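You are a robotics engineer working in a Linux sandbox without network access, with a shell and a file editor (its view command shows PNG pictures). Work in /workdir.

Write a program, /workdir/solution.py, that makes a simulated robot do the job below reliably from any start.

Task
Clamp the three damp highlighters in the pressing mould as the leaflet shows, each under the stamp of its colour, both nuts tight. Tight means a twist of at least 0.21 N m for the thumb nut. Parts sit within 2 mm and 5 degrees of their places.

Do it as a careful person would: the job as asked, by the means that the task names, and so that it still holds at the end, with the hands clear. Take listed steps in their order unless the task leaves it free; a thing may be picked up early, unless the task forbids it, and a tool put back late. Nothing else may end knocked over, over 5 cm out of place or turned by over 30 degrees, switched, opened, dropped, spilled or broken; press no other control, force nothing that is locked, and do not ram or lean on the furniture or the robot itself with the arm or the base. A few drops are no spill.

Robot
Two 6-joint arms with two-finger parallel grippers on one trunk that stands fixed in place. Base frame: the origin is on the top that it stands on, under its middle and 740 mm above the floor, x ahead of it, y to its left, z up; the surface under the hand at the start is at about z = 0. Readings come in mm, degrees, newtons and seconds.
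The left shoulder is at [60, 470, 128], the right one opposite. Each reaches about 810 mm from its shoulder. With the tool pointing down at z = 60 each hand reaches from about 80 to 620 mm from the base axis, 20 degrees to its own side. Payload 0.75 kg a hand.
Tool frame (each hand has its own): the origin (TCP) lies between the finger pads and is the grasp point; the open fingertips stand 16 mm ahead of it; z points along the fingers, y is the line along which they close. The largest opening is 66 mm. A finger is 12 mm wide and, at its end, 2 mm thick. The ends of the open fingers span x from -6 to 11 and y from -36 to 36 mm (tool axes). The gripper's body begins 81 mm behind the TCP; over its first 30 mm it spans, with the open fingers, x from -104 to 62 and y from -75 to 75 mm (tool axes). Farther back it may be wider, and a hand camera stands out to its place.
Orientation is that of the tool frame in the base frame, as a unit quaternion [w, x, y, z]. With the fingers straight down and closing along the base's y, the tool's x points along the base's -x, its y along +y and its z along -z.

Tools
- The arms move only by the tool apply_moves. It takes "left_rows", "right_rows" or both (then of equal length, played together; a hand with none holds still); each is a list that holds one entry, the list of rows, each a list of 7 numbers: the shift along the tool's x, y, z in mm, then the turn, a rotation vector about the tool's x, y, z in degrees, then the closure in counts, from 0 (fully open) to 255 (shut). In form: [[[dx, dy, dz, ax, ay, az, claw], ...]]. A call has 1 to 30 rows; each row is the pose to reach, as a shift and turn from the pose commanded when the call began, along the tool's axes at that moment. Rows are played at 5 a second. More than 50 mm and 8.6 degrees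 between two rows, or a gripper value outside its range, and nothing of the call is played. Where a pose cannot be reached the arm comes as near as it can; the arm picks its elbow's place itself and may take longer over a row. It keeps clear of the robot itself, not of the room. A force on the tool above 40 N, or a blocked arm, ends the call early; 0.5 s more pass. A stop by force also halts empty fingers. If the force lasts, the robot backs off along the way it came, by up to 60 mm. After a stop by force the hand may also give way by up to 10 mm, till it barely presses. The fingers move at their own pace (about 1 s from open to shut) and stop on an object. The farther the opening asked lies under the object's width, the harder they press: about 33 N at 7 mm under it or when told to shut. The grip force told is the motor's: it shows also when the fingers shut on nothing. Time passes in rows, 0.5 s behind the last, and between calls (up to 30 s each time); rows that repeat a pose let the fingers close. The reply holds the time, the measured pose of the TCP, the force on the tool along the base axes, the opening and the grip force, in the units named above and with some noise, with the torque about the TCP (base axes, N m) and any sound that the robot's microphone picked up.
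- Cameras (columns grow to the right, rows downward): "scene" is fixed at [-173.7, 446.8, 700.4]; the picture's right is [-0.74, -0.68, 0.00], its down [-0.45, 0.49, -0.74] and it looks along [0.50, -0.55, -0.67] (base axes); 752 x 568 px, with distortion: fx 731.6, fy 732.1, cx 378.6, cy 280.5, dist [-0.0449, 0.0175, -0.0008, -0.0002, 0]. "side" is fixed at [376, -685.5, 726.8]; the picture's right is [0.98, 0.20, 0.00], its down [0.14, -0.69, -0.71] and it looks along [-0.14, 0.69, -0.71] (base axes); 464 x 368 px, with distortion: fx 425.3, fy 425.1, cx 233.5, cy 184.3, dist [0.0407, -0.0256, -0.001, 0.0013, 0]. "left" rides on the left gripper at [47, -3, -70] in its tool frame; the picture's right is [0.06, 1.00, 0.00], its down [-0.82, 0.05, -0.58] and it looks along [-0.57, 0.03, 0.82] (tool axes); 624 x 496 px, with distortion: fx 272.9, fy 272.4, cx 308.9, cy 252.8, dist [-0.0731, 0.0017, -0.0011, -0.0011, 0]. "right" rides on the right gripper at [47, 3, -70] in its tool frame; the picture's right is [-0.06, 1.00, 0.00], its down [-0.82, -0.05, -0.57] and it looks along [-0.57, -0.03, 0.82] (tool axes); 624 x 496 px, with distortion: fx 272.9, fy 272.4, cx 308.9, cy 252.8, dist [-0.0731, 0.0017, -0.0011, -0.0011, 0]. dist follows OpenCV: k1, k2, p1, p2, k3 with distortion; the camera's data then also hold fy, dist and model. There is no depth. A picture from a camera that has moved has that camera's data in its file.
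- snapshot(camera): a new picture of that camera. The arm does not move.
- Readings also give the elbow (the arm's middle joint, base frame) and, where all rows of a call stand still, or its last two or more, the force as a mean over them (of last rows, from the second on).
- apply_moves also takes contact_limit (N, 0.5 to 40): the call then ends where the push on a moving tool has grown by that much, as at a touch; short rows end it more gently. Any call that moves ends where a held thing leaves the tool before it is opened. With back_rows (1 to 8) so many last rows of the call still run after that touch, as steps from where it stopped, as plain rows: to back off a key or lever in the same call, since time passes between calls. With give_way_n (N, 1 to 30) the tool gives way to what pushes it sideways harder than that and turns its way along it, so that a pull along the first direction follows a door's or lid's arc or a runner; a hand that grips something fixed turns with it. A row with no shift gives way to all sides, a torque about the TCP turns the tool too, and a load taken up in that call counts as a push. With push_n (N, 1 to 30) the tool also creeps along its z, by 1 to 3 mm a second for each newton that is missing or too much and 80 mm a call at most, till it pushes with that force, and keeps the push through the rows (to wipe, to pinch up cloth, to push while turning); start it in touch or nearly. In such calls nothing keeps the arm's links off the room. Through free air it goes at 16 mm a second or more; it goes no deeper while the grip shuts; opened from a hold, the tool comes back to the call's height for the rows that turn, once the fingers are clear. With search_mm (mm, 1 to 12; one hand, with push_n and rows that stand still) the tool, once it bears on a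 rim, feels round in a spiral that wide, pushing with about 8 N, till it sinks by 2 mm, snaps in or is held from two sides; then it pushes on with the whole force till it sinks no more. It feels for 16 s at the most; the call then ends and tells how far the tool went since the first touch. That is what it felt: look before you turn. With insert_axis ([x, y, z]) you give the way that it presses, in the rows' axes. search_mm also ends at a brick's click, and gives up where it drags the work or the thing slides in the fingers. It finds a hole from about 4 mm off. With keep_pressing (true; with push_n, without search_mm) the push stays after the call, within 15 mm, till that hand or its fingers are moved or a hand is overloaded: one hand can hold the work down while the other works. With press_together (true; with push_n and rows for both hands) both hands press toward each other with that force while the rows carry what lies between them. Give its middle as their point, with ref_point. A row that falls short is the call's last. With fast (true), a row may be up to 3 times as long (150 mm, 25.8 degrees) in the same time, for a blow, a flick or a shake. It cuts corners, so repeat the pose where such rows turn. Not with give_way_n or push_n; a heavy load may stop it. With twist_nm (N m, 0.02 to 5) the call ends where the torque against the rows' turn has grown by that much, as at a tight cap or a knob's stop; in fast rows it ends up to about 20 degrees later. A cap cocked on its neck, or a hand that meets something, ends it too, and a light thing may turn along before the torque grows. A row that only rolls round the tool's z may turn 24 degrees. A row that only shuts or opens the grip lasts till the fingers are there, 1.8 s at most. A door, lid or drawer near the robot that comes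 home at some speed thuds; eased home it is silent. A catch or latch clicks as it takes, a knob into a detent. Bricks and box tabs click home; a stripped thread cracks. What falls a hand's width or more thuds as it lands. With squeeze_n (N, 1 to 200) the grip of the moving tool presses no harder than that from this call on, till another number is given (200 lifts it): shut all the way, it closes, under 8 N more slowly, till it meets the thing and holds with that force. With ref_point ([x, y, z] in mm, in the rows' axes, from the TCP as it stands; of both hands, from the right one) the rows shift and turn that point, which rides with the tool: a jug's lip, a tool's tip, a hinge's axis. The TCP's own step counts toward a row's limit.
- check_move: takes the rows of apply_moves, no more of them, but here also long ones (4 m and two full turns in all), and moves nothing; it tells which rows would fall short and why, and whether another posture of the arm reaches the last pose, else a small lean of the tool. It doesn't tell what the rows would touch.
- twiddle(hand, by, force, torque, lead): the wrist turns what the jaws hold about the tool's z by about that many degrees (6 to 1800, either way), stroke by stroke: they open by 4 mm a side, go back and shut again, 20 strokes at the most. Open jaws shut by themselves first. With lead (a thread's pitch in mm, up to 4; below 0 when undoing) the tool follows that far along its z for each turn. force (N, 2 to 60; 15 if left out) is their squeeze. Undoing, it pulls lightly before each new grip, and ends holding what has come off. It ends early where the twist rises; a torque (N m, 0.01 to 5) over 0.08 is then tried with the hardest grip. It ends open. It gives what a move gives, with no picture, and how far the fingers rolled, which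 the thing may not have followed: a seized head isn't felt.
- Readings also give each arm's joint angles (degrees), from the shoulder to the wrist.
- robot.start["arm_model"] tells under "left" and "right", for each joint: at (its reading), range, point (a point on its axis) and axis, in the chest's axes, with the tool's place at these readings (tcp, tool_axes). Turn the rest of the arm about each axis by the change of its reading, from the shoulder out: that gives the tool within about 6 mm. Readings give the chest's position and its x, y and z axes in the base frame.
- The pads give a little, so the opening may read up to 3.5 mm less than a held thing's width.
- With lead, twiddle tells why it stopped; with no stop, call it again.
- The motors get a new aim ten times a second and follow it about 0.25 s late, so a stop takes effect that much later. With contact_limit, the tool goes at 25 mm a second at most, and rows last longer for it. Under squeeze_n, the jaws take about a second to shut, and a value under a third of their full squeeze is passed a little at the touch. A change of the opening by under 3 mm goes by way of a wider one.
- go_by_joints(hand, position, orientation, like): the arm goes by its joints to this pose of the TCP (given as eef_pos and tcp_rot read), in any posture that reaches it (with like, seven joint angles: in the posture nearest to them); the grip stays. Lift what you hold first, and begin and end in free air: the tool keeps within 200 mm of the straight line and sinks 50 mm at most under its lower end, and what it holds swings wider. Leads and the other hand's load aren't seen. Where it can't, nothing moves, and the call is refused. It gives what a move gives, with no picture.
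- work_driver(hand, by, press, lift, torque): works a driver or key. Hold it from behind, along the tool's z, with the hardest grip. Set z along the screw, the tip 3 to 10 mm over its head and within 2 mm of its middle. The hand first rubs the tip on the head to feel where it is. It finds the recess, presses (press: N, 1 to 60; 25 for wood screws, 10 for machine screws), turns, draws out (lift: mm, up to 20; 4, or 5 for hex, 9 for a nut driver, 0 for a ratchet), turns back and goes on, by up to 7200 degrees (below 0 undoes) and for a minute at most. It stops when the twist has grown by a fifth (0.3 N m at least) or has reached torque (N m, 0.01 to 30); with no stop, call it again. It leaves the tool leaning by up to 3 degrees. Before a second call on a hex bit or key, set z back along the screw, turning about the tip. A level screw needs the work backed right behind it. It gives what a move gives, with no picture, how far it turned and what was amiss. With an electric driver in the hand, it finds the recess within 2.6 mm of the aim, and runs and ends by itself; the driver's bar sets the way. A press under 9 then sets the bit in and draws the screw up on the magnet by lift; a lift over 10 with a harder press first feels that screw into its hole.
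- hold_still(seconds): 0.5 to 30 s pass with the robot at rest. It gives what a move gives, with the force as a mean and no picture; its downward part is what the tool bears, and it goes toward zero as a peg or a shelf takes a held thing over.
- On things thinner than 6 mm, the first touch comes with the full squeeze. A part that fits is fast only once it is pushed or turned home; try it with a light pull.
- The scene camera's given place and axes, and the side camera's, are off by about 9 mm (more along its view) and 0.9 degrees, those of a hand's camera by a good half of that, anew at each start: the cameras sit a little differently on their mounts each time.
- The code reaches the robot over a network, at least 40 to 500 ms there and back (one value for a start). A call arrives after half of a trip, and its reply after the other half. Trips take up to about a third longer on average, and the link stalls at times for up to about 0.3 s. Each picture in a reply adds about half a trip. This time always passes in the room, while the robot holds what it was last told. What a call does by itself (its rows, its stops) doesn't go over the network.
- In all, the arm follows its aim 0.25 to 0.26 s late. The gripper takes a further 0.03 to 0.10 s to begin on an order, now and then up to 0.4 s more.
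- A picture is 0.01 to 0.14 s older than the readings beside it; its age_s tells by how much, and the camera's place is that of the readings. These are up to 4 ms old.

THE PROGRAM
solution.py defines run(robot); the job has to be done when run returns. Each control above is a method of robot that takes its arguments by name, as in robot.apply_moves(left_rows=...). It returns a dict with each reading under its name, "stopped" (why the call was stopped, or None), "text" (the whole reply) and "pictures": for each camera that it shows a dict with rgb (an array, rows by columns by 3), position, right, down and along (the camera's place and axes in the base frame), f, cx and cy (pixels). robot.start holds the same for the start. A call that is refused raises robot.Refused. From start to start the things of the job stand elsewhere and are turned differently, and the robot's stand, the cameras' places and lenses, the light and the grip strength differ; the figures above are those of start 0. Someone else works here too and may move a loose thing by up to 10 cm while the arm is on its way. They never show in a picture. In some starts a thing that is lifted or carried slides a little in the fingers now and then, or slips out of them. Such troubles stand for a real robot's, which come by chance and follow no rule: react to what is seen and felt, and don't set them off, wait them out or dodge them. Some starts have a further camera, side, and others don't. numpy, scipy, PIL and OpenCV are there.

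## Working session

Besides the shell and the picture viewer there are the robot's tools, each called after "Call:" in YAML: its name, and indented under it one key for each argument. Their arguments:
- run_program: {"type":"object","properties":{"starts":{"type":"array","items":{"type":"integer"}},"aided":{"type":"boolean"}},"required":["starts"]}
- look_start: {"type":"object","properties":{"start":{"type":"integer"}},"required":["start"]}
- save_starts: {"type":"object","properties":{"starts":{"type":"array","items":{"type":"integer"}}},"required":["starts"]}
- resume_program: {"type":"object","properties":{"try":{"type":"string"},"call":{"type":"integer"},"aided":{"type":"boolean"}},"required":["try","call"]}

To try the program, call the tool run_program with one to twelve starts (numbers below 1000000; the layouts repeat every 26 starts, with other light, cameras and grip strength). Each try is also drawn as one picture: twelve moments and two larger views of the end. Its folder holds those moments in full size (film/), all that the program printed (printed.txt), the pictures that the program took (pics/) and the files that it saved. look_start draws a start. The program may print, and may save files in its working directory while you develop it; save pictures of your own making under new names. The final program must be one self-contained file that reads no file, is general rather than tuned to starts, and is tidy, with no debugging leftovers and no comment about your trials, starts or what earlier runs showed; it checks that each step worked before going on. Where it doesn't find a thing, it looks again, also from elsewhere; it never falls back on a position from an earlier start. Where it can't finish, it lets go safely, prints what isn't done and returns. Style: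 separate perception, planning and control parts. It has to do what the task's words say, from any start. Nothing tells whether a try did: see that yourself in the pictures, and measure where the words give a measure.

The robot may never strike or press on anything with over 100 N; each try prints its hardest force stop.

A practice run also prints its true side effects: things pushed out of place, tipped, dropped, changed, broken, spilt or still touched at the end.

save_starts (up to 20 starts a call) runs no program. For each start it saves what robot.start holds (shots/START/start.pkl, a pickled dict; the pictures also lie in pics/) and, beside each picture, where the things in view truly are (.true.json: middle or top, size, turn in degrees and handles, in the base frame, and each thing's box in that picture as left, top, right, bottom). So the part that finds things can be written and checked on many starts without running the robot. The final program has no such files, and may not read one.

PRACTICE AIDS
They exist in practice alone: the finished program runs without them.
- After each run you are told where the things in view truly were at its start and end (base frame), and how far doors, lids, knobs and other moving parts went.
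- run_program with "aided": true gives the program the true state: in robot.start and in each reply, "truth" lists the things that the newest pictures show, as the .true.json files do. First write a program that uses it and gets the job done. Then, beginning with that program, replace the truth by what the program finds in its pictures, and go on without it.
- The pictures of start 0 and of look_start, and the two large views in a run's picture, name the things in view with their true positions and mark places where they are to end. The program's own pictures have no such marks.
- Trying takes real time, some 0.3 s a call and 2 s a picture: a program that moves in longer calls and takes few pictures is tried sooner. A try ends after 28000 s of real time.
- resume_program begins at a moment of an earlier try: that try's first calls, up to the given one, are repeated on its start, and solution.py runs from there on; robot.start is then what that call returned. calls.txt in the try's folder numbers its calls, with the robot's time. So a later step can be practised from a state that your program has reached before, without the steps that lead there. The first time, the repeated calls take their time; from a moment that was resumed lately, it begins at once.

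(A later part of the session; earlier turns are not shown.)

```bash
cd /workdir; cat src/e_plan.py src/f_control.py
```

```text
# --------------------------------------------------------------------------------------
# Planning
# --------------------------------------------------------------------------------------

DOWN = np.diag([-1.0, 1.0, -1.0])


class Setback(Exception):
    """A step did not work; the part is looked for and tried again."""


class Failure(Exception):
    """The job cannot be finished."""


@dataclass(frozen=True)
class Handling:
    """How a kind of part is held."""
    width: float          # between the pads
    opening: float        # on the way down
    tip_height: float     # of the fingertips over the part's underside
    squeeze: float
    turns: tuple          # of the tool about the part's axis
    leans: tuple          # of the tool about its closing line
    firm: bool = False    # its tilt shows poorly in pictures, so it is taken as it was gripped
    pad_x: float = 3.0    # where the part's axis lies across the pads


ANY_TURN = tuple(range(0, 360, 15))
PAN_GRIP = Handling(44, 58, 2.8, 14, ANY_TURN, (0, -8, 8))
PLATE_GRIP = Handling(56, 66, 2.2, 30, (0, 180), (0, -7, 7, -14, 14, -21, 21))
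STAMP_GRIP = Handling(21, 40, 12.5, 25, ANY_TURN, (0, -8, 8, -16, 16), True)
BAR_GRIP = Handling(26, 44, 2.2, 30, (0, 180), (0, -7, 7, -14, 14, -21, 21))
NUT_GRIP = Handling(29.5, 46, 4.0, 20, ANY_TURN, (0,), True, 0.0)

POWDER_TOP = POCKET_FLOOR + 8
BAR_TOP = POWDER_TOP + 32 + 10
THREAD_START = STUD_TOP - 6   # where a nut's underside rests before it is turned
PITCH = 1.25


@dataclass
class Step:
    """One part and its seat in the mould's frame."""
    part: Thing
    handling: Handling
    seat: np.ndarray
    entry: float          # how far over its seat it first meets the mould
    tolerance: float      # how far beside its seat it may be seen
    feet: tuple = (0,)    # the places along it that have to pass the entry

    def offsets(self, frame):
        """How far beside and how far over their places its feet are, for a pose in the mould."""
        feet = np.array([(x, 0, 0) for x in self.feet])
        found = transform(inverse(self.seat) @ frame, feet)
        away = found[np.argsort(found[:, 0])] - feet
        return np.linalg.norm(away[:, :2], axis=1).max(), away[:, 2].max()


def assembly_steps(scene):
    steps = [Step(scene.pans[colour], PAN_GRIP, pose((x, 0, POCKET_FLOOR)),
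                  MOULD_TOP - POCKET_FLOOR, 1.0) for colour, x in POCKETS.items()]
    steps += [Step(scene.plate, PLATE_GRIP, pose((0, 0, MOULD_TOP)), STUD_TOP - MOULD_TOP, 2.5, STUDS)]
    steps += [Step(scene.stamps[colour], STAMP_GRIP, pose((x, 0, POWDER_TOP)),
                   MOULD_TOP + 12 - POWDER_TOP, 1.2) for colour, x in POCKETS.items()]
    steps += [Step(scene.bar, BAR_GRIP, pose((0, 0, BAR_TOP - 10)), STUD_TOP - BAR_TOP + 10, 2.5, STUDS)]
    return steps + [Step(nut, NUT_GRIP, pose((x, 0, THREAD_START)), STUD_TOP - THREAD_START, 1.8)
                    for nut, x in zip(scene.nuts, STUDS)]


def tool_pose(x, y, z, yaw=0.0, lean=0.0):
    """The fingers point down; at yaw 0 the camera is on the robot's side and looks ahead."""
    return pose((x, y, z), rotation((0, 0, yaw)) @ rotation((0, lean, 0)) @ DOWN)


def grip_of(handling, lean):
    """The tool's pose in the frame of the part that it holds."""
    return tool_pose(0, 0, handling.tip_height, 0, lean) @ pose((-handling.pad_x, 0, -FINGERTIP[2]))


def gripper_points(opening):
    def slab(xs, ys, z, count):
        grid = np.meshgrid(np.linspace(*xs, count[0]), np.linspace(*ys, count[1]), [z])
        return np.stack(grid, -1).reshape(-1, 3)

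    finger = np.vstack([slab((-1 - 0.33 * back, 9.5 + 0.26 * back),
                             (opening / 2, opening / 2 + 2 + 0.45 * back),
                             FINGERTIP[2] - back, (4, 2))
                        for back in (0, 7, 15, 25, 37, 50, 65, 80)])
    return np.vstack([finger, finger * (1, -1, 1), slab((-28, 28), (-75, 75), -81, (4, 9)),
                      slab((-104, -45), (-22, 22), -81, (4, 3)),
                      slab((36, 68), (-22, 22), -55, (3, 3)),
                      slab((-104, 62), (-25, 25), -130, (6, 2)),
                      slab((-45, 45), (-45, 45), -200, (3, 3))])


class Planner:
    """Chooses hands, grips, free spots and ways that keep clear of what is known."""

    def __init__(self, scene):
        self.scene = scene

    def clearance(self, points, ignored=None):
        """The least distance from the things, for each set of points."""
        result = np.full(len(points), 60.0)
        for thing in self.scene.known() + self.scene.fixtures + self.scene.pedestals:
            if thing is not ignored:
                local = transform(inverse(thing.pose), points)
                for area, _, high in thing.shape.solids:
                    low = local[..., 2] < high + 60
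                    away = np.full(low.shape, 60.0)
                    away[low] = np.hypot(np.maximum(area.distance(local[low]), 0),
                                         np.maximum(local[low][:, 2] - high, 0))
                    result = np.minimum(result, away.min(1))
        return result

    def bearing(self, hand, position):
        x, y = position[:2] - self.scene.eyes[hand].kinematics.shoulder[:2]
        return np.arctan2(y, x) / RAD

    def twist(self, hand, tool):
        """About how far the wrist is rolled from its middle."""
        heading = np.arctan2(tool[1, 1], tool[0, 1]) / RAD - 90
        return wrap(heading - self.bearing(hand, tool[:3, 3]))

    def spare_reach(self, hand, tool):
        return self.scene.eyes[hand].kinematics.spare_reach(tool)

    def within_reach(self, hand, tool):
        """The pose, drawn toward the shoulder if the arm is too short for it."""
        inward = -rotation((0, 0, self.bearing(hand, tool[:3, 3])))[:, 0]
        while self.spare_reach(hand, tool) < 14 and tool[2, 3] < 400:
            tool = shifted(tool, *3 * inward)
        return tool

    def best_turn(self, hand, frame, grip, step, opening, rise):
        """The cheapest of the part's equal poses at a frame, for this hand and grip."""
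        frames = [frame @ pose(turn=(0, 0, turn)) for turn in step.handling.turns]
        tools = [frame @ grip for frame in frames]
        reach = np.array([self.spare_reach(hand, shifted(tool, z=rise)) for tool in tools])
        twist = np.abs([self.twist(hand, tool) for tool in tools])
        if reach.max() < 12:
            return np.inf, None
        points = gripper_points(opening)
        room = self.clearance(np.array([transform(tool, points) for tool in tools]), step.part)
        costs = (np.maximum(16 - room, 0) ** 2 / 10 + np.maximum(40 - reach, 0) ** 2 / 100
                 + (twist / 90) ** 2 + 100 * (room < 1))
        costs[(reach < 12) | (twist > 162)] = np.inf
        return costs.min(), frames[costs.argmin()] if np.isfinite(costs.min()) else None

    def transfer(self, step, source, goal, rise):
        """The cheapest way to take the part between two frames: its cost, hand and grip."""
        options = [(np.inf, None, None)]
        for hand, lean in itertools.product(HANDS, step.handling.leans):
            grip = grip_of(step.handling, lean)
            taking = self.best_turn(hand, source, grip, step, step.handling.opening, 35)[0]
            if np.isfinite(taking):
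                leaving = self.best_turn(hand, goal, grip, step, step.handling.width + 8, rise)[0]
                options.append((taking + leaving + 0.45 * abs(lean), hand, grip))
        return min(options, key=lambda option: option[0])

    def free_spots(self, part, count):
        """Level places on the board with room round the part, nearest to the mould first."""
        board, mould = self.scene.board, self.scene.mould
        outline = part.shape.footprint.outline(8.0)[0]
        outline = np.vstack([np.c_[outline * scale, np.zeros(len(outline))] for scale in (1, 0.5)])
        spots = [level_pose(*transform(board.pose, (x, y, 0))[:2], BOARD_TOP, yaw_of(mould.pose))
                 for x in range(-240, 241, 20) for y in range(-110, 111, 10)]
        points = np.array([transform(spot, outline) for spot in spots])
        inside = board.shape.footprint.distance(transform(inverse(board.pose), points)).max(1)
        room = self.clearance(points, part)
        costs = [distance(spot, mould.pose) + 0.5 * spot[0, 3] - 3 * min(free, 30)
                 for spot, free in zip(spots, room)]
        chosen = []
        for index in np.argsort(costs):
            if room[index] > 8 and inside[index] < -4 and len(chosen) < count:
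                if all(distance(spots[index], other) > 35 for other in chosen):
                    chosen.append(spots[index])
        return chosen

    def resting_place(self, step, hand):
        """The free spot where this hand puts down most easily what it holds, if there is one."""
        options = [self.best_turn(hand, spot, inverse(step.part.pose), step, step.handling.opening, 15)
                   for spot in self.free_spots(step.part, 16)]
        return min(options, key=lambda option: option[0], default=(np.inf, None))[1]

    def next_move(self, step):
        """The hand and grip that take the part, and a spot to pass it on by, if one is needed."""
        part, seat = step.part, self.scene.mould.pose @ step.seat
        cost, hand, grip = self.transfer(step, part.pose, seat, step.entry + 15)
        if step.handling is NUT_GRIP and self.scene.on_edge(part) and tilt_of(part.pose) > 4:
            cost += 500
        options = [(cost, hand, grip, None)]
        for spot in self.free_spots(part, 8) if cost > 30 else []:
            first, hand, grip = self.transfer(step, part.pose, spot, 15)
            second = self.transfer(step, spot, seat, step.entry + 15)[0]
            options.append((first + second + 10, hand, grip, spot))
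        best = min(options, key=lambda option: option[0])
        if not np.isfinite(best[0]):
            raise Failure("the " + part.name + " is out of reach")
        return best[1:]

    def between(self, hand, start, goal, shares):
        """Poses on the straight way between two; the wrist rolls the way that it can."""
        twists = np.array([self.twist(hand, tool) for tool in (start, goal)])
        first, last = (rotation((0, 0, -twist - self.bearing(hand, tool[:3, 3]))) @ tool[:3, :3]
                       for twist, tool in zip(twists, (start, goal)))
        tipping, result = rotation_vector(last @ first.T), []
        for share in shares:
            position = start[:3, 3] + share * (goal[:3, 3] - start[:3, 3])
            yaw = self.bearing(hand, position) + twists @ (1 - share, share)
            result.append(pose(position, rotation((0, 0, yaw)) @ rotation(share * tipping) @ first))
        return result

    def route(self, hand, start, goal, opening, held=None):
        """The corners of the lowest clear way; a carried part stays near the table."""
        body = gripper_points(opening)
        if held:
            outline = held.shape.footprint.outline(7.0)[0]
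            outline = np.vstack([outline, outline * (1, 0.4)])
            body = np.vstack([body, transform(held.pose, np.c_[outline, np.zeros(len(outline))])])
        mould = self.scene.mould.pose
        detours = [[]]
        if held and mould is not None:
            along = [transform(inverse(mould), tool[:3, 3])[0] for tool in (start, goal)]
            for side in (-75, 75):
                spots = [transform(mould, (x, side, 0)) for x in along]
                detours += [spots[1:], spots]
        margin = 13 if held else 22
        for height in max(start[2, 3], goal[2, 3]) + np.array([0, 8, 16, 28, 42, 60, 80, 110, 150]):
            for detour in detours:
                shares = np.linspace(0, 1, len(detour) + 2)
                corners = self.between(hand, start, goal, shares)
                for corner, spot in zip(corners[1:], detour):
                    corner[:2, 3] = spot[:2]
                for corner in corners:
                    corner[2, 3] = height
                corners = [start] + [self.within_reach(hand, tool) for tool in corners] + [goal]
                if self.is_clear(hand, corners, body, margin):
                    return corners
        raise Setback("there is no clear way for the " + hand + " hand")

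    def is_clear(self, hand, corners, body, margin):
        tools = []
        for start, goal in zip(corners, corners[1:]):
            length = distance(start, goal) + 1.5 * abs(self.twist(hand, goal) - self.twist(hand, start))
            tools += self.between(hand, start, goal, np.linspace(0, 1, 2 + int(length / 14)))
        points = np.array([transform(tool, body) for tool in tools])
        swept = [np.linalg.norm(points[..., :2] - points[end, :, :2], axis=-1).max(1)
                 for end in (0, -1)]
        room = np.minimum(self.clearance(points), (points[..., 2] - self.scene.ground(points)).min(1))
        return bool((np.maximum(room, 0) >= np.minimum(margin, 0.6 * np.minimum(*swept)) - 0.5).all())

# --------------------------------------------------------------------------------------
# Control
# --------------------------------------------------------------------------------------

FULL_OPENING = 66.0
FULL_SQUEEZE = 200


class Link:
    """The robot and its newest readings."""

    def __init__(self, robot):
        self.robot, self.reply = robot, robot.start

    def request(self, name, **arguments):
        try:
            return getattr(self.robot, name)(**arguments)
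        except self.robot.Refused as refusal:
            raise Setback("the robot refused: " + str(refusal)) from refusal

    def call(self, name, **arguments):
        self.reply = self.request(name, **arguments)
        return self.reply


class Friction:
    """By how much a joint's command has to lead it; side is the way it goes, 0 for holding."""

    def __init__(self, kinematics):
        self.kinematics, self.extra_play = kinematics, np.zeros(6)

    def lead(self, joints, side):
        tool, points, _ = self.kinematics.chain(joints)
        outward = unit(points[4, :2] - points[1, :2])
        upper, fore, hand = np.diff([*points[[1, 2, 4], :2], tool[:2, 3]], axis=0) @ outward / 300
        load = upper + 0.52 * fore + 0.45 * hand
        sag = np.array([0, -1.16 * load, -0.31 * fore - 0.23 * hand, 0, -1.2 * hand, 0])
        play = np.array([0.12, 0.63 + 0.45 * load, 0.38, 0.09, 0.17, 0.14])
        return sag + side * (play + self.extra_play)


class Arm:
    """Brings a hand to true poses, leading each joint by as much as its friction holds it back."""

    def __init__(self, link, eye, planner):
        self.link, self.eye, self.planner = link, eye, planner
        self.hand, self.kinematics = eye.hand, eye.kinematics
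        self.friction = Friction(self.kinematics)
        self.claw, self.held, self.last_picture = 0.0, None, None
        self.guess_command()

    def guess_command(self):
        """At the start and after a stop the command is not known; the next free move tells it."""
        self.side, self.guessed = np.zeros(6), True
        self.command = self.joints() + 0.8 * self.friction.lead(self.joints(), self.side)

    def reading(self, name):
        return self.link.reply[self.hand + "_" + name]

    def opening(self):
        return self.reading("gripper_width")

    def joints(self):
        reply = self.link.reply
        return self.kinematics.solve(read_pose(reply, self.hand),
                                     read_joints(reply, self.hand, self.kinematics))

    def tool_at(self, joints):
        """The true pose at these readings; the last picture corrects it nearby."""
        read = self.kinematics.forward(joints)
        tool, picture = self.eye.error.corrected(read, joints)[0], self.last_picture
        if picture is None:
            return tool
        apart = difference(read, picture.read) / (120, 120, 120, 40, 40, 40)
        return nudged(tool, difference(picture.slack.pose, np.eye(4)) * np.exp(-apart @ apart))

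    def tool(self):
        return self.tool_at(self.joints())

    def joints_for(self, goal, joints):
        """The readings, near the given ones, at which the tool truly has this pose."""
        for _ in range(2):
            read = self.kinematics.forward(joints)
            joints = self.kinematics.solve(read @ inverse(self.tool_at(joints)) @ goal, joints)
        return joints

    def picture(self):
        shot = self.link.request("snapshot", camera=self.hand)["pictures"][self.hand]
        self.last_picture = Picture(self.eye, shot, self.link.reply)
        return self.last_picture

    def play(self, rows, goal, **options):
        """Plays rows that end at the given joint command; returns whether all were played."""
        rows = [[*map(float, row), self.claw] for row in rows]
        reply = self.link.call("apply_moves", **{self.hand + "_rows": [rows]}, **options)
        if reply["stopped"] or "short" in reply["text"]:
            self.guess_command()
            return False
        self.command = goal
        return True

    def send(self, commands):
        """Plays joint commands as rows."""
        steps = []
        for goal in commands:
            start = steps[-1] if steps else self.command
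            change = difference(self.kinematics.forward(goal), self.kinematics.forward(start))
            count = 1 + int(max(np.linalg.norm(change[:3]) / 45, np.linalg.norm(change[3:]) / 8.3))
            steps += list(np.linspace(start, goal, count + 1)[1:])
        for first in range(0, len(steps), 30):
            chunk, to_tool = steps[first:first + 30], inverse(self.kinematics.forward(self.command))
            moves = [to_tool @ self.kinematics.forward(step) for step in chunk]
            if not self.play([(*move[:3, 3], *rotation_vector(move[:3, :3])) for move in moves],
                             chunk[-1]):
                return False
        return True

    def drive(self, targets, learning, resting=()):
        """Goes through joint readings, one a row. In free air it may learn how far they trail."""
        joints, commands, side, run = self.joints(), [], self.side, np.zeros(6)
        for target in targets:
            change, joints = target - joints, target
            run = np.where(change * run < 0, 0, run) + change
            side = np.where(np.abs(run) > (0.04, 0.09, 0.12, 0.04, 0.06, 0.06), np.sign(run), side)
            side[list(resting)] = 0
            commands.append(joints + self.friction.lead(joints, side))
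        if not self.send(commands + commands[-1:]):
            return False
        self.side = side
        if learning and np.linalg.norm(self.reading("contact_force")) < 14:
            self.learn(joints - self.joints(), learning)
        return True

    def learn(self, shortfall, gain):
        """Corrects the belief about the command, and about the joints' play."""
        if self.guessed and self.side.all():
            self.command, self.guessed = self.command - shortfall, False
            return
        share, friction = gain * np.clip(shortfall, -0.6, 0.6), self.friction
        self.command = self.command - share * np.where(self.side == 0, 2.0, 0.8)
        friction.extra_play = np.clip(friction.extra_play + 0.2 * share * self.side, -0.3, 0.3)

    def follow(self, goals, learning):
        """Goes through true poses, one a row."""
        targets = [self.joints()]
        for goal in goals:
            targets.append(self.joints_for(goal, targets[-1]))
        return self.drive(targets[1:], learning)

    def line(self, start, goal, pace):
        """Poses on the straight way to a goal, at up to pace mm a row."""
        roll = abs(self.planner.twist(self.hand, goal) - self.planner.twist(self.hand, start))
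        tip = np.linalg.norm(goal[:3, 2] - start[:3, 2]) / RAD
        rows = max(distance(start, goal) / pace, roll / 7, tip / 4)
        shares = np.linspace(0, 1, int(1.15 * rows) + 2)[1:]
        return self.planner.between(self.hand, start, goal, shares - np.sin(2 * np.pi * shares) / 16)

    def move(self, corners, pace=22.0, learning=0.2):
        goals, start = [], self.tool()
        for corner in corners:
            if np.linalg.norm(difference(corner, start)) > 1 or corner is corners[-1]:
                goals += self.line(start, corner, pace)
                start = corner
        return self.follow(goals, learning)

    def nudge(self, goal, point, sinking, learning=0.0):
        """Brings a point of the tool to a goal close by with the wrist, which has least friction.

        The shoulder joins in where the height is to change. The tool leans a little for it."""
        joints, tool = self.joints(), self.tool()
        jacobian = self.kinematics.jacobian(joints)[1]
        rates = np.vstack([jacobian[:3] + np.cross(jacobian[3:].T * RAD, tool[:3, :3] @ point).T,
                           jacobian[5]])
        resting, wanted = ([0, 2], [0, 1, 2, 3]) if sinking else ([0, 1, 2], [0, 1, 3])
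        rates[:, resting] = 0
        change = np.r_[transform(goal, point) - transform(tool, point), difference(goal, tool)[5]]
        target = joints + np.linalg.pinv(rates[wanted]) @ change[wanted]
        return self.drive(np.linspace(joints, target, 2 + int(abs(change[2]) / 2.5))[1:],
                          learning, resting)

    def miss(self, goal, point):
        """How far a point of the tool is beside and over its goal; a wrong heading counts too."""
        tool = self.tool()
        x, y, z = transform(tool, point) - transform(goal, point)
        return np.linalg.norm([x, y, difference(goal, tool)[5]]), z

    def settle(self, goal, point, tolerance, band, learning=0.15):
        """Every move ends a little off, by chance: aims anew till a point is near enough its goal."""
        for _ in range(10):
            beside, over = self.miss(goal, point)
            if beside < tolerance and abs(over) < band:
                break
            self.nudge(goal, point, abs(over) > 0.8 * band, learning)
        return self.miss(goal, point)

    def travel(self, goal):
        """Goes to a pose by a clear way."""
        route = self.planner.route(self.hand, self.tool(), goal, self.opening(), self.held)
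        if not self.move(route[1:], 20.0 if self.held else 32.0) or distance(self.tool(), goal) > 25:
            raise Setback("the " + self.hand + " hand was stopped on its way")

    def relax(self):
        """Stops pushing on anything and stays where it is."""
        joints, self.side = self.joints(), np.zeros(6)
        return self.send([joints + self.friction.lead(joints, self.side)])

    def wrist_roll(self):
        """How far the hand is rolled about its own z from the middle of its range."""
        return self.kinematics.roll_sense * self.joints()[5]

    def roll(self, angle, pace):
        """Turns the hand about its own z, at up to pace degrees a row."""
        angles = np.linspace(0, angle, int(abs(angle) / pace) + 2)[1:]
        return self.play([(0, 0, 0, 0, 0, turn) for turn in angles],
                         self.command + np.eye(6)[5] * self.kinematics.roll_sense * angle)

    def set_opening(self, opening, squeeze=FULL_SQUEEZE):
        self.claw = float(np.clip(255 * (1 - opening / FULL_OPENING), 0, 255))
        return self.play([np.zeros(6)], self.command, squeeze_n=squeeze)
```

```bash
cd /workdir; cat src/c_vision.py
```

```text
# --------------------------------------------------------------------------------------
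# Perception: pictures, edges and fitting
# --------------------------------------------------------------------------------------


FINE = 4.5   # pixels; from farther off edges are sought by colour class, not by contrast


class Frame:
    """A pose that is estimated, with how far off it may be."""

    def __init__(self, frame, spread=(1, 1, 1, 1, 1, 1)):
        self.pose, self.spread = frame, np.array(spread, float)

    def adjust(self, change):
        if self.pose is not None:
            self.pose = nudged(self.pose, change)


class Thing(Frame):
    """Its pose is in the base frame, or in the tool frame of its holder."""

    def __init__(self, name, shape, frame=None, holder=None):
        super().__init__(frame)
        self.name, self.shape, self.holder, self.seated = name, shape, holder, False

    def place(self, picture):
        return picture.tool() @ self.pose if self.holder else self.pose


class ArmError:
    """How the true tool pose differs from the one read: joint zeros, sag and the foot's place."""

    def __init__(self, kinematics):
        self.kinematics = kinematics
        self.spread = np.array([2, 2.5, 2.5, 2.5, 2.5, 2.5, 0.5, 0.5, 1.5, 1.5, 1.5])
        self.values = np.zeros(11)

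    def adjust(self, change):
        self.values = self.values + change

    def joint_map(self, joints):
        tool, points, _ = self.kinematics.chain(joints)
        levers = np.linalg.norm(tool[:2, 3] - points[1:3, :2], axis=1) / 400
        return np.c_[np.eye(6), np.eye(6)[:, 1:3] * (levers - 1)]

    def corrected(self, read, joints):
        """The true tool pose, and how it changes with this error's values."""
        mapping = self.joint_map(joints)
        true, jacobian = self.kinematics.jacobian(joints + mapping @ self.values[:8])
        tool = pose(self.values[8:]) @ true @ inverse(self.kinematics.forward(joints)) @ read
        return tool, np.c_[jacobian @ mapping, np.eye(6)[:, :3]]


class Eye:
    """A hand's camera with all that is estimated about it and about its arm."""

    def __init__(self, start, hand):
        shot = start["pictures"][hand]
        self.hand, self.kinematics = hand, Kinematics(start, hand)
        self.error = ArmError(self.kinematics)
        axes = np.array([shot["right"], shot["down"], shot["along"]], float).T
        camera = pose(shot["position"], rotation(rotation_vector(axes)))
        self.mount = Frame(inverse(read_pose(start, hand)) @ camera, (5, 5, 5, 2, 2, 2))
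        self.grey = self.commonest_grey(shot["rgb"])

    @staticmethod
    def commonest_grey(rgb):
        colours = rgb[:len(rgb) * 2 // 5:3, ::3].reshape(-1, 3).astype(float)
        plain = colours[(np.hypot(*hue(colours)) < 0.16) & (colours.max(1) > 20)]
        return np.median(plain if len(plain) else colours, axis=0)


def read_pose(reply, hand):
    return quaternion_pose(reply[hand + "_eef_pos"], reply[hand + "_tcp_rot"])


def read_joints(reply, hand, kinematics):
    return np.array(reply[hand + "_joint angles"], float)[kinematics.used]


class Picture:
    """A hand camera's picture with the readings that belong to it."""

    def __init__(self, eye, shot, reply):
        self.eye, self.rgb = eye, np.ascontiguousarray(shot["rgb"], np.uint8)
        self.focal = np.array([shot["f"], shot.get("fy", shot["f"])], float)
        self.centre = np.array([shot["cx"], shot["cy"]], float)
        self.distortion = np.array(shot.get("dist", np.zeros(5)), float)
        self.read = read_pose(reply, eye.hand)
        self.joints = read_joints(reply, eye.hand, eye.kinematics)
        self.opening = reply[eye.hand + "_gripper_width"]
        self.slack = Frame(np.eye(4), (0.5, 0.5, 0.5, 0.12, 0.12, 0.12))
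        self.fingers = [Thing("finger", finger_shape(side), pose((0, side * self.opening / 2, 0)),
                              eye.hand) for side in (-1, 1)]
        self.refresh()

    def refresh(self):
        """Takes over the newest estimates."""
        tool, self.arm_jacobian = self.eye.error.corrected(self.read, self.joints)
        self.true_tool = nudged(tool, difference(self.slack.pose, np.eye(4)))
        self.camera = self.true_tool @ self.eye.mount.pose

    def tool(self):
        return self.true_tool

    def project(self, points):
        """The pixels of points in the base frame, and which of them lie in the picture."""
        local = (points - self.camera[:3, 3]) @ self.camera[:3, :3]
        depth = np.maximum(local[..., 2], 1e-3)
        x, y = local[..., 0] / depth, local[..., 1] / depth
        square = np.minimum(x * x + y * y, 4.0)
        k1, k2, p1, p2, k3 = self.distortion
        gain = 1 + square * (k1 + square * (k2 + square * k3))
        pixels = np.stack([x * gain + 2 * p1 * x * y + p2 * (square + 2 * x * x),
                           y * gain + 2 * p2 * x * y + p1 * (square + 2 * y * y)], -1)
        pixels = pixels * self.focal + self.centre
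        limit = np.array(self.rgb.shape[1::-1]) - 4
        return pixels, (square < 3.2) & (pixels > 3).all(-1) & (pixels < limit).all(-1)

    def colours(self, pixels):
        """The colours at a 2D array of pixels, as multiples of the board's grey."""
        sampled = cv2.remap(self.rgb, np.float32(pixels), None, cv2.INTER_LINEAR,
                            borderMode=cv2.BORDER_REPLICATE)
        return sampled / np.float32(self.eye.grey)

    def behind_fingers(self, points, margin):
        """Which points lie within so many pixels of a finger's outline, or inside it."""
        def flat(local):
            return local[..., :2] / np.maximum(local[..., 2:], 1e-3) * self.focal

        seen, result = flat(transform(inverse(self.camera), points)), False
        for side in (-1, 1):
            corners = FINGER_HULL * (1, side, 1) + (0, side * self.opening / 2, 0)
            corners = flat(transform(inverse(self.eye.mount.pose), corners))
            hull = cv2.convexHull(np.float32(corners))[:, 0]
            normals = unit(np.roll(hull, -1, 0) - hull)[:, ::-1] * (1, -1)
            result = result | (seen @ normals.T < (hull * normals).sum(1) + margin).all(-1)
        return result

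    def hidden(self, points, thing, others):
        """Which points of a thing have a finger, another thing or itself in front of them."""
        result = self.behind_fingers(points, 3.0)
        for other in others + [thing]:
            margin = -1.2 if other is thing else 1.5
            to_local = inverse(other.place(self))
            eye, local = transform(to_local, self.camera[:3, 3]), transform(to_local, points)
            for area, low, high in other.shape.solids:
                below = np.flatnonzero((local[:, 2] < high - 1) & ~result)
                if len(below) and eye[2] > high:
                    start = np.maximum(local[below, 2:], low)
                    levels = start + (high - start) * np.linspace(0, 1, 2 + int(high - low) // 5)
                    share = (levels - local[below, 2:]) / (eye[2] - local[below, 2:])
                    passed = local[below, None] + share[..., None] * (eye - local[below, None])
                    result[below] = area.distance(passed).min(1) < margin
        return result


@dataclass
class Sighting:
    """A thing's edge points in one picture, and how far each lies from the edge that was seen."""
    picture: Picture
    thing: Thing
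    points: np.ndarray
    gradients: np.ndarray
    errors: np.ndarray
    telling: np.ndarray

    def jacobians(self):
        """How the errors change with each of the estimates."""
        def about(frame):
            return np.c_[self.gradients, np.cross(self.points - frame[:3, 3], self.gradients) * RAD]

        picture, tool = self.picture, self.picture.tool()
        tool_axes = np.kron(np.eye(2), tool[:3, :3])
        result = {picture.eye.mount: -about(picture.camera) @ tool_axes}
        if self.thing.holder:
            result[self.thing] = about(self.thing.place(picture)) @ tool_axes
        else:
            result[self.thing] = about(self.thing.pose)
            result[picture.slack] = -about(tool)
            result[picture.eye.error] = -about(tool) @ picture.arm_jacobian
        return result


def edge_offsets(picture, pixels, normals, material, reach):
    """How far along each normal the edge is seen; infinite where there is none."""
    coarse = reach > FINE
    step = max(0.4, reach / 25)
    offsets = step * np.arange(-int(reach / step) - 8, int(reach / step) + 9)
    line = pixels[:, None] + offsets[:, None] * normals[:, None]
    across = (normals[:, ::-1] * (0.8, -0.8))[:, None]
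    colours = picture.colours(np.concatenate([line - across, line, line + across]))
    colours = colours.reshape(3, len(pixels), -1, 3).mean(0)
    blur = max(0.9 / step, 2.0)

    def slope(values, order=1):
        return ndimage.gaussian_filter1d(values, blur, axis=1, order=order) / step ** order

    if coarse:
        strength = -slope(material.likeness(colours))
    elif material.profile == "any colour":
        strength = np.linalg.norm(slope(colours * material.contrast), axis=-1)
    elif material.profile == "line":
        strength = 2 * np.abs(slope(colours @ np.array(material.contrast), 2))
    else:
        strength = -slope(colours @ np.array(material.contrast))
        strength = np.abs(strength) if material.profile == "any step" else strength
    before, middle, after = strength[:, :-2], strength[:, 1:-1], strength[:, 2:]
    peaks = (middle > before) & (middle >= after) & (np.abs(offsets[1:-1]) <= reach)
    peaks &= middle > (0.13 / (blur * step) if coarse else 0.025)
    best = (peaks * middle * np.exp(-(offsets[1:-1] / reach) ** 2)).argmax(1)
    rows = np.arange(len(best)), best
    bend = np.minimum(before[rows] - 2 * middle[rows] + after[rows], -1e-9)
    found = offsets[best + 1] + step * (before[rows] - after[rows]) / (2 * bend)
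    return np.where(peaks[rows], found, np.inf)


def sight(picture, thing, others, reach):
    """Looks for a thing's edges within so many pixels of where its pose puts them."""
    place, eye = thing.place(picture), picture.camera[:3, 3]
    edges = [edge for edge in thing.shape.edges
             if (edge.material.likeness if reach > FINE else edge.material.contrast)]
    points = transform(place, np.vstack([edge.points for edge in edges]))
    tangents = np.vstack([edge.tangents for edge in edges]) @ place[:3, :3].T
    outward = np.vstack([edge.outward for edge in edges]) @ place[:3, :3].T
    owner = np.repeat(np.arange(len(edges)), [len(edge.points) for edge in edges])
    sides = np.array([edge.side for edge in edges])[owner]
    facing = (unit(eye - points) * outward).sum(1)
    pixels, shown = picture.project(points)
    shown &= np.where(sides == "far", facing < 0, np.where(sides == "near", facing > 0, True))
    if thing not in picture.fingers:
        shown[shown] = ~picture.hidden(points[shown], thing, others)
    points, tangents, outward, owner, pixels = (
        array[shown] for array in (points, tangents, outward, owner, pixels))
    sideways = unit(np.cross(tangents, points - eye))
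    sideways *= np.sign((sideways * outward).sum(1))[:, None]
    normals = unit(picture.project(points + 0.1 * tangents)[0] - pixels)[:, ::-1] * (1, -1)
    scale = ((picture.project(points + 0.1 * sideways)[0] - pixels) * normals).sum(1) / 0.1
    normals *= np.sign(scale)[:, None]
    offsets = np.full(len(points), np.inf)
    for material in {edge.material for edge in edges}:
        chosen = np.array([edge.material is material for edge in edges])[owner]
        if chosen.any():
            offsets[chosen] = edge_offsets(picture, pixels[chosen], normals[chosen], material, reach)
    telling = np.array([edge.material.likeness is not None for edge in edges])[owner]
    return Sighting(picture, thing, points, sideways * np.abs(scale)[:, None], -offsets, telling)


class Estimate:
    """A Gaussian belief about some unknowns, which sightings improve."""

    def __init__(self, unknowns):
        self.unknowns = list(unknowns)
        self.covariance = np.diag(np.concatenate([item.spread for item in unknowns]) ** 2)

    def columns(self, passing=()):
        unknowns = self.unknowns + list(passing)
        ends = np.cumsum([len(item.spread) for item in unknowns])
        return {item: slice(end - len(item.spread), end) for item, end in zip(unknowns, ends)}

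    def loosen(self, unknown, spread):
        span = self.columns()[unknown]
        self.covariance[span, span] += np.diag(np.square(spread))

    def fit(self, look, reaches, passing=()):
        """Fits to look(reach) at shrinking reaches; passing unknowns are forgotten afterwards.

        Returns by how many standard deviations the result departs from the belief before."""
        columns, kept = self.columns(passing), len(self.covariance)
        prior = np.linalg.inv(block_diag(self.covariance, *[np.diag(item.spread ** 2)
                                                            for item in passing]))
        total, information = np.zeros(len(prior)), prior
        for reach in reaches:
            rows, errors = [np.zeros((0, len(prior)))], [np.zeros(0)]
            for sighting in look(reach):
                seen = np.isfinite(sighting.errors)
                rows.append(np.zeros((seen.sum(), len(prior))))
                errors.append(sighting.errors[seen])
                for item, jacobian in sighting.jacobians().items():
                    if item in columns:
                        rows[-1][:, columns[item]] = jacobian[seen]
            rows, errors, step = np.vstack(rows), np.concatenate(errors), np.zeros(len(prior))
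            for scale in np.maximum(reach * np.array([0.8, 0.5, 0.3, 0.2, 0.15]), 0.45):
                weights = (1 + ((errors + rows @ step) / scale) ** 2 / 2) ** -2 / (1.5 * scale) ** 2
                information = prior + rows.T @ (rows * weights[:, None])
                step = -np.linalg.solve(information, prior @ total + rows.T @ (weights * errors))
            total += step
            for item, span in columns.items():
                item.adjust(step[span])
        self.covariance = np.linalg.inv(information)[:kept, :kept]
        return float(np.sqrt(total @ prior @ total))


def support(sightings):
    """The share of the telling edge points that lie on a seen edge, and their number."""
    errors = np.concatenate([sighting.errors[sighting.telling] for sighting in sightings])
    return float((np.abs(errors) < 1.2).sum() / max(len(errors), 1)), len(errors)


class Plan:
    """What some pictures show of a window on the table, drawn as seen from above."""

    def __init__(self, pictures, window, ground, cell):
        xs, ys = np.arange(window[0], window[1], cell), np.arange(window[2], window[3], cell)
        self.grid = np.stack(np.meshgrid(xs, ys, indexing="ij"), -1)
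        self.pictures, self.cell, self.floor = pictures, cell, ground(self.grid)
        self.level, self.views = None, []

    def layer(self, material, z):
        """How much each cell looks like the material at that height, from -0.4 to 0.6."""
        if z != self.level:
            self.level, self.views = z, []
            points = np.dstack([self.grid, self.floor + z])
            for picture in self.pictures:
                pixels, shown = picture.project(points)
                shown[shown] = ~picture.behind_fingers(points[shown], 3.0)
                weights = unit(picture.camera[:3, 3] - points[shown])[:, 2] ** 3
                self.views.append((shown, weights, picture.colours(pixels)[shown]))
        total, weight = np.zeros(self.floor.shape), np.full(self.floor.shape, 0.01)
        for shown, weights, colours in self.views:
            total[shown] += weights * (material.likeness(colours) - 0.4)
            weight[shown] += weights
        return np.float32(total / weight)

    def candidates(self, shape, taken=False):
        """Level poses of a shape with their scores, best first; taken cells are left out."""
        keys = sorted({(patch.material, patch.z) for patch in shape.patches}, key=lambda k: k[1])
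        layers = {key: self.layer(*key) for key in keys}
        span = int((np.hypot(shape.footprint.half_x, shape.footprint.half_y) + 36) / self.cell)
        steps = np.arange(-span, span + 1) * self.cell
        offsets = np.stack(np.meshgrid(steps, steps, indexing="ij"), -1)
        best, best_yaw = np.full(self.floor.shape, -9.0), np.zeros(self.floor.shape)
        for yaw in shape.yaws:
            local, kernels = offsets @ rotation((0, 0, yaw))[:2, :2], dict.fromkeys(keys, 0.0)
            for patch in shape.patches:
                away = patch.area.distance(local)
                inside = (away > patch.band[0]) & (away <= patch.band[1])
                kernels[patch.material, patch.z] += inside * patch.weight / max(inside.sum(), 1)
            score = sum(cv2.filter2D(layers[key], -1, np.float32(kernels[key]),
                                     borderType=cv2.BORDER_CONSTANT) for key in keys)
            best_yaw[score > best] = yaw
            best = np.maximum(best, score)
        best[taken] = -9
        while best.max() > 0.15:
            index = np.unravel_index(best.argmax(), best.shape)
            yield best[index], level_pose(*self.grid[index], self.floor[index], best_yaw[index])
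            best[np.linalg.norm(self.grid - self.grid[index], axis=-1) < 20] = -9
```

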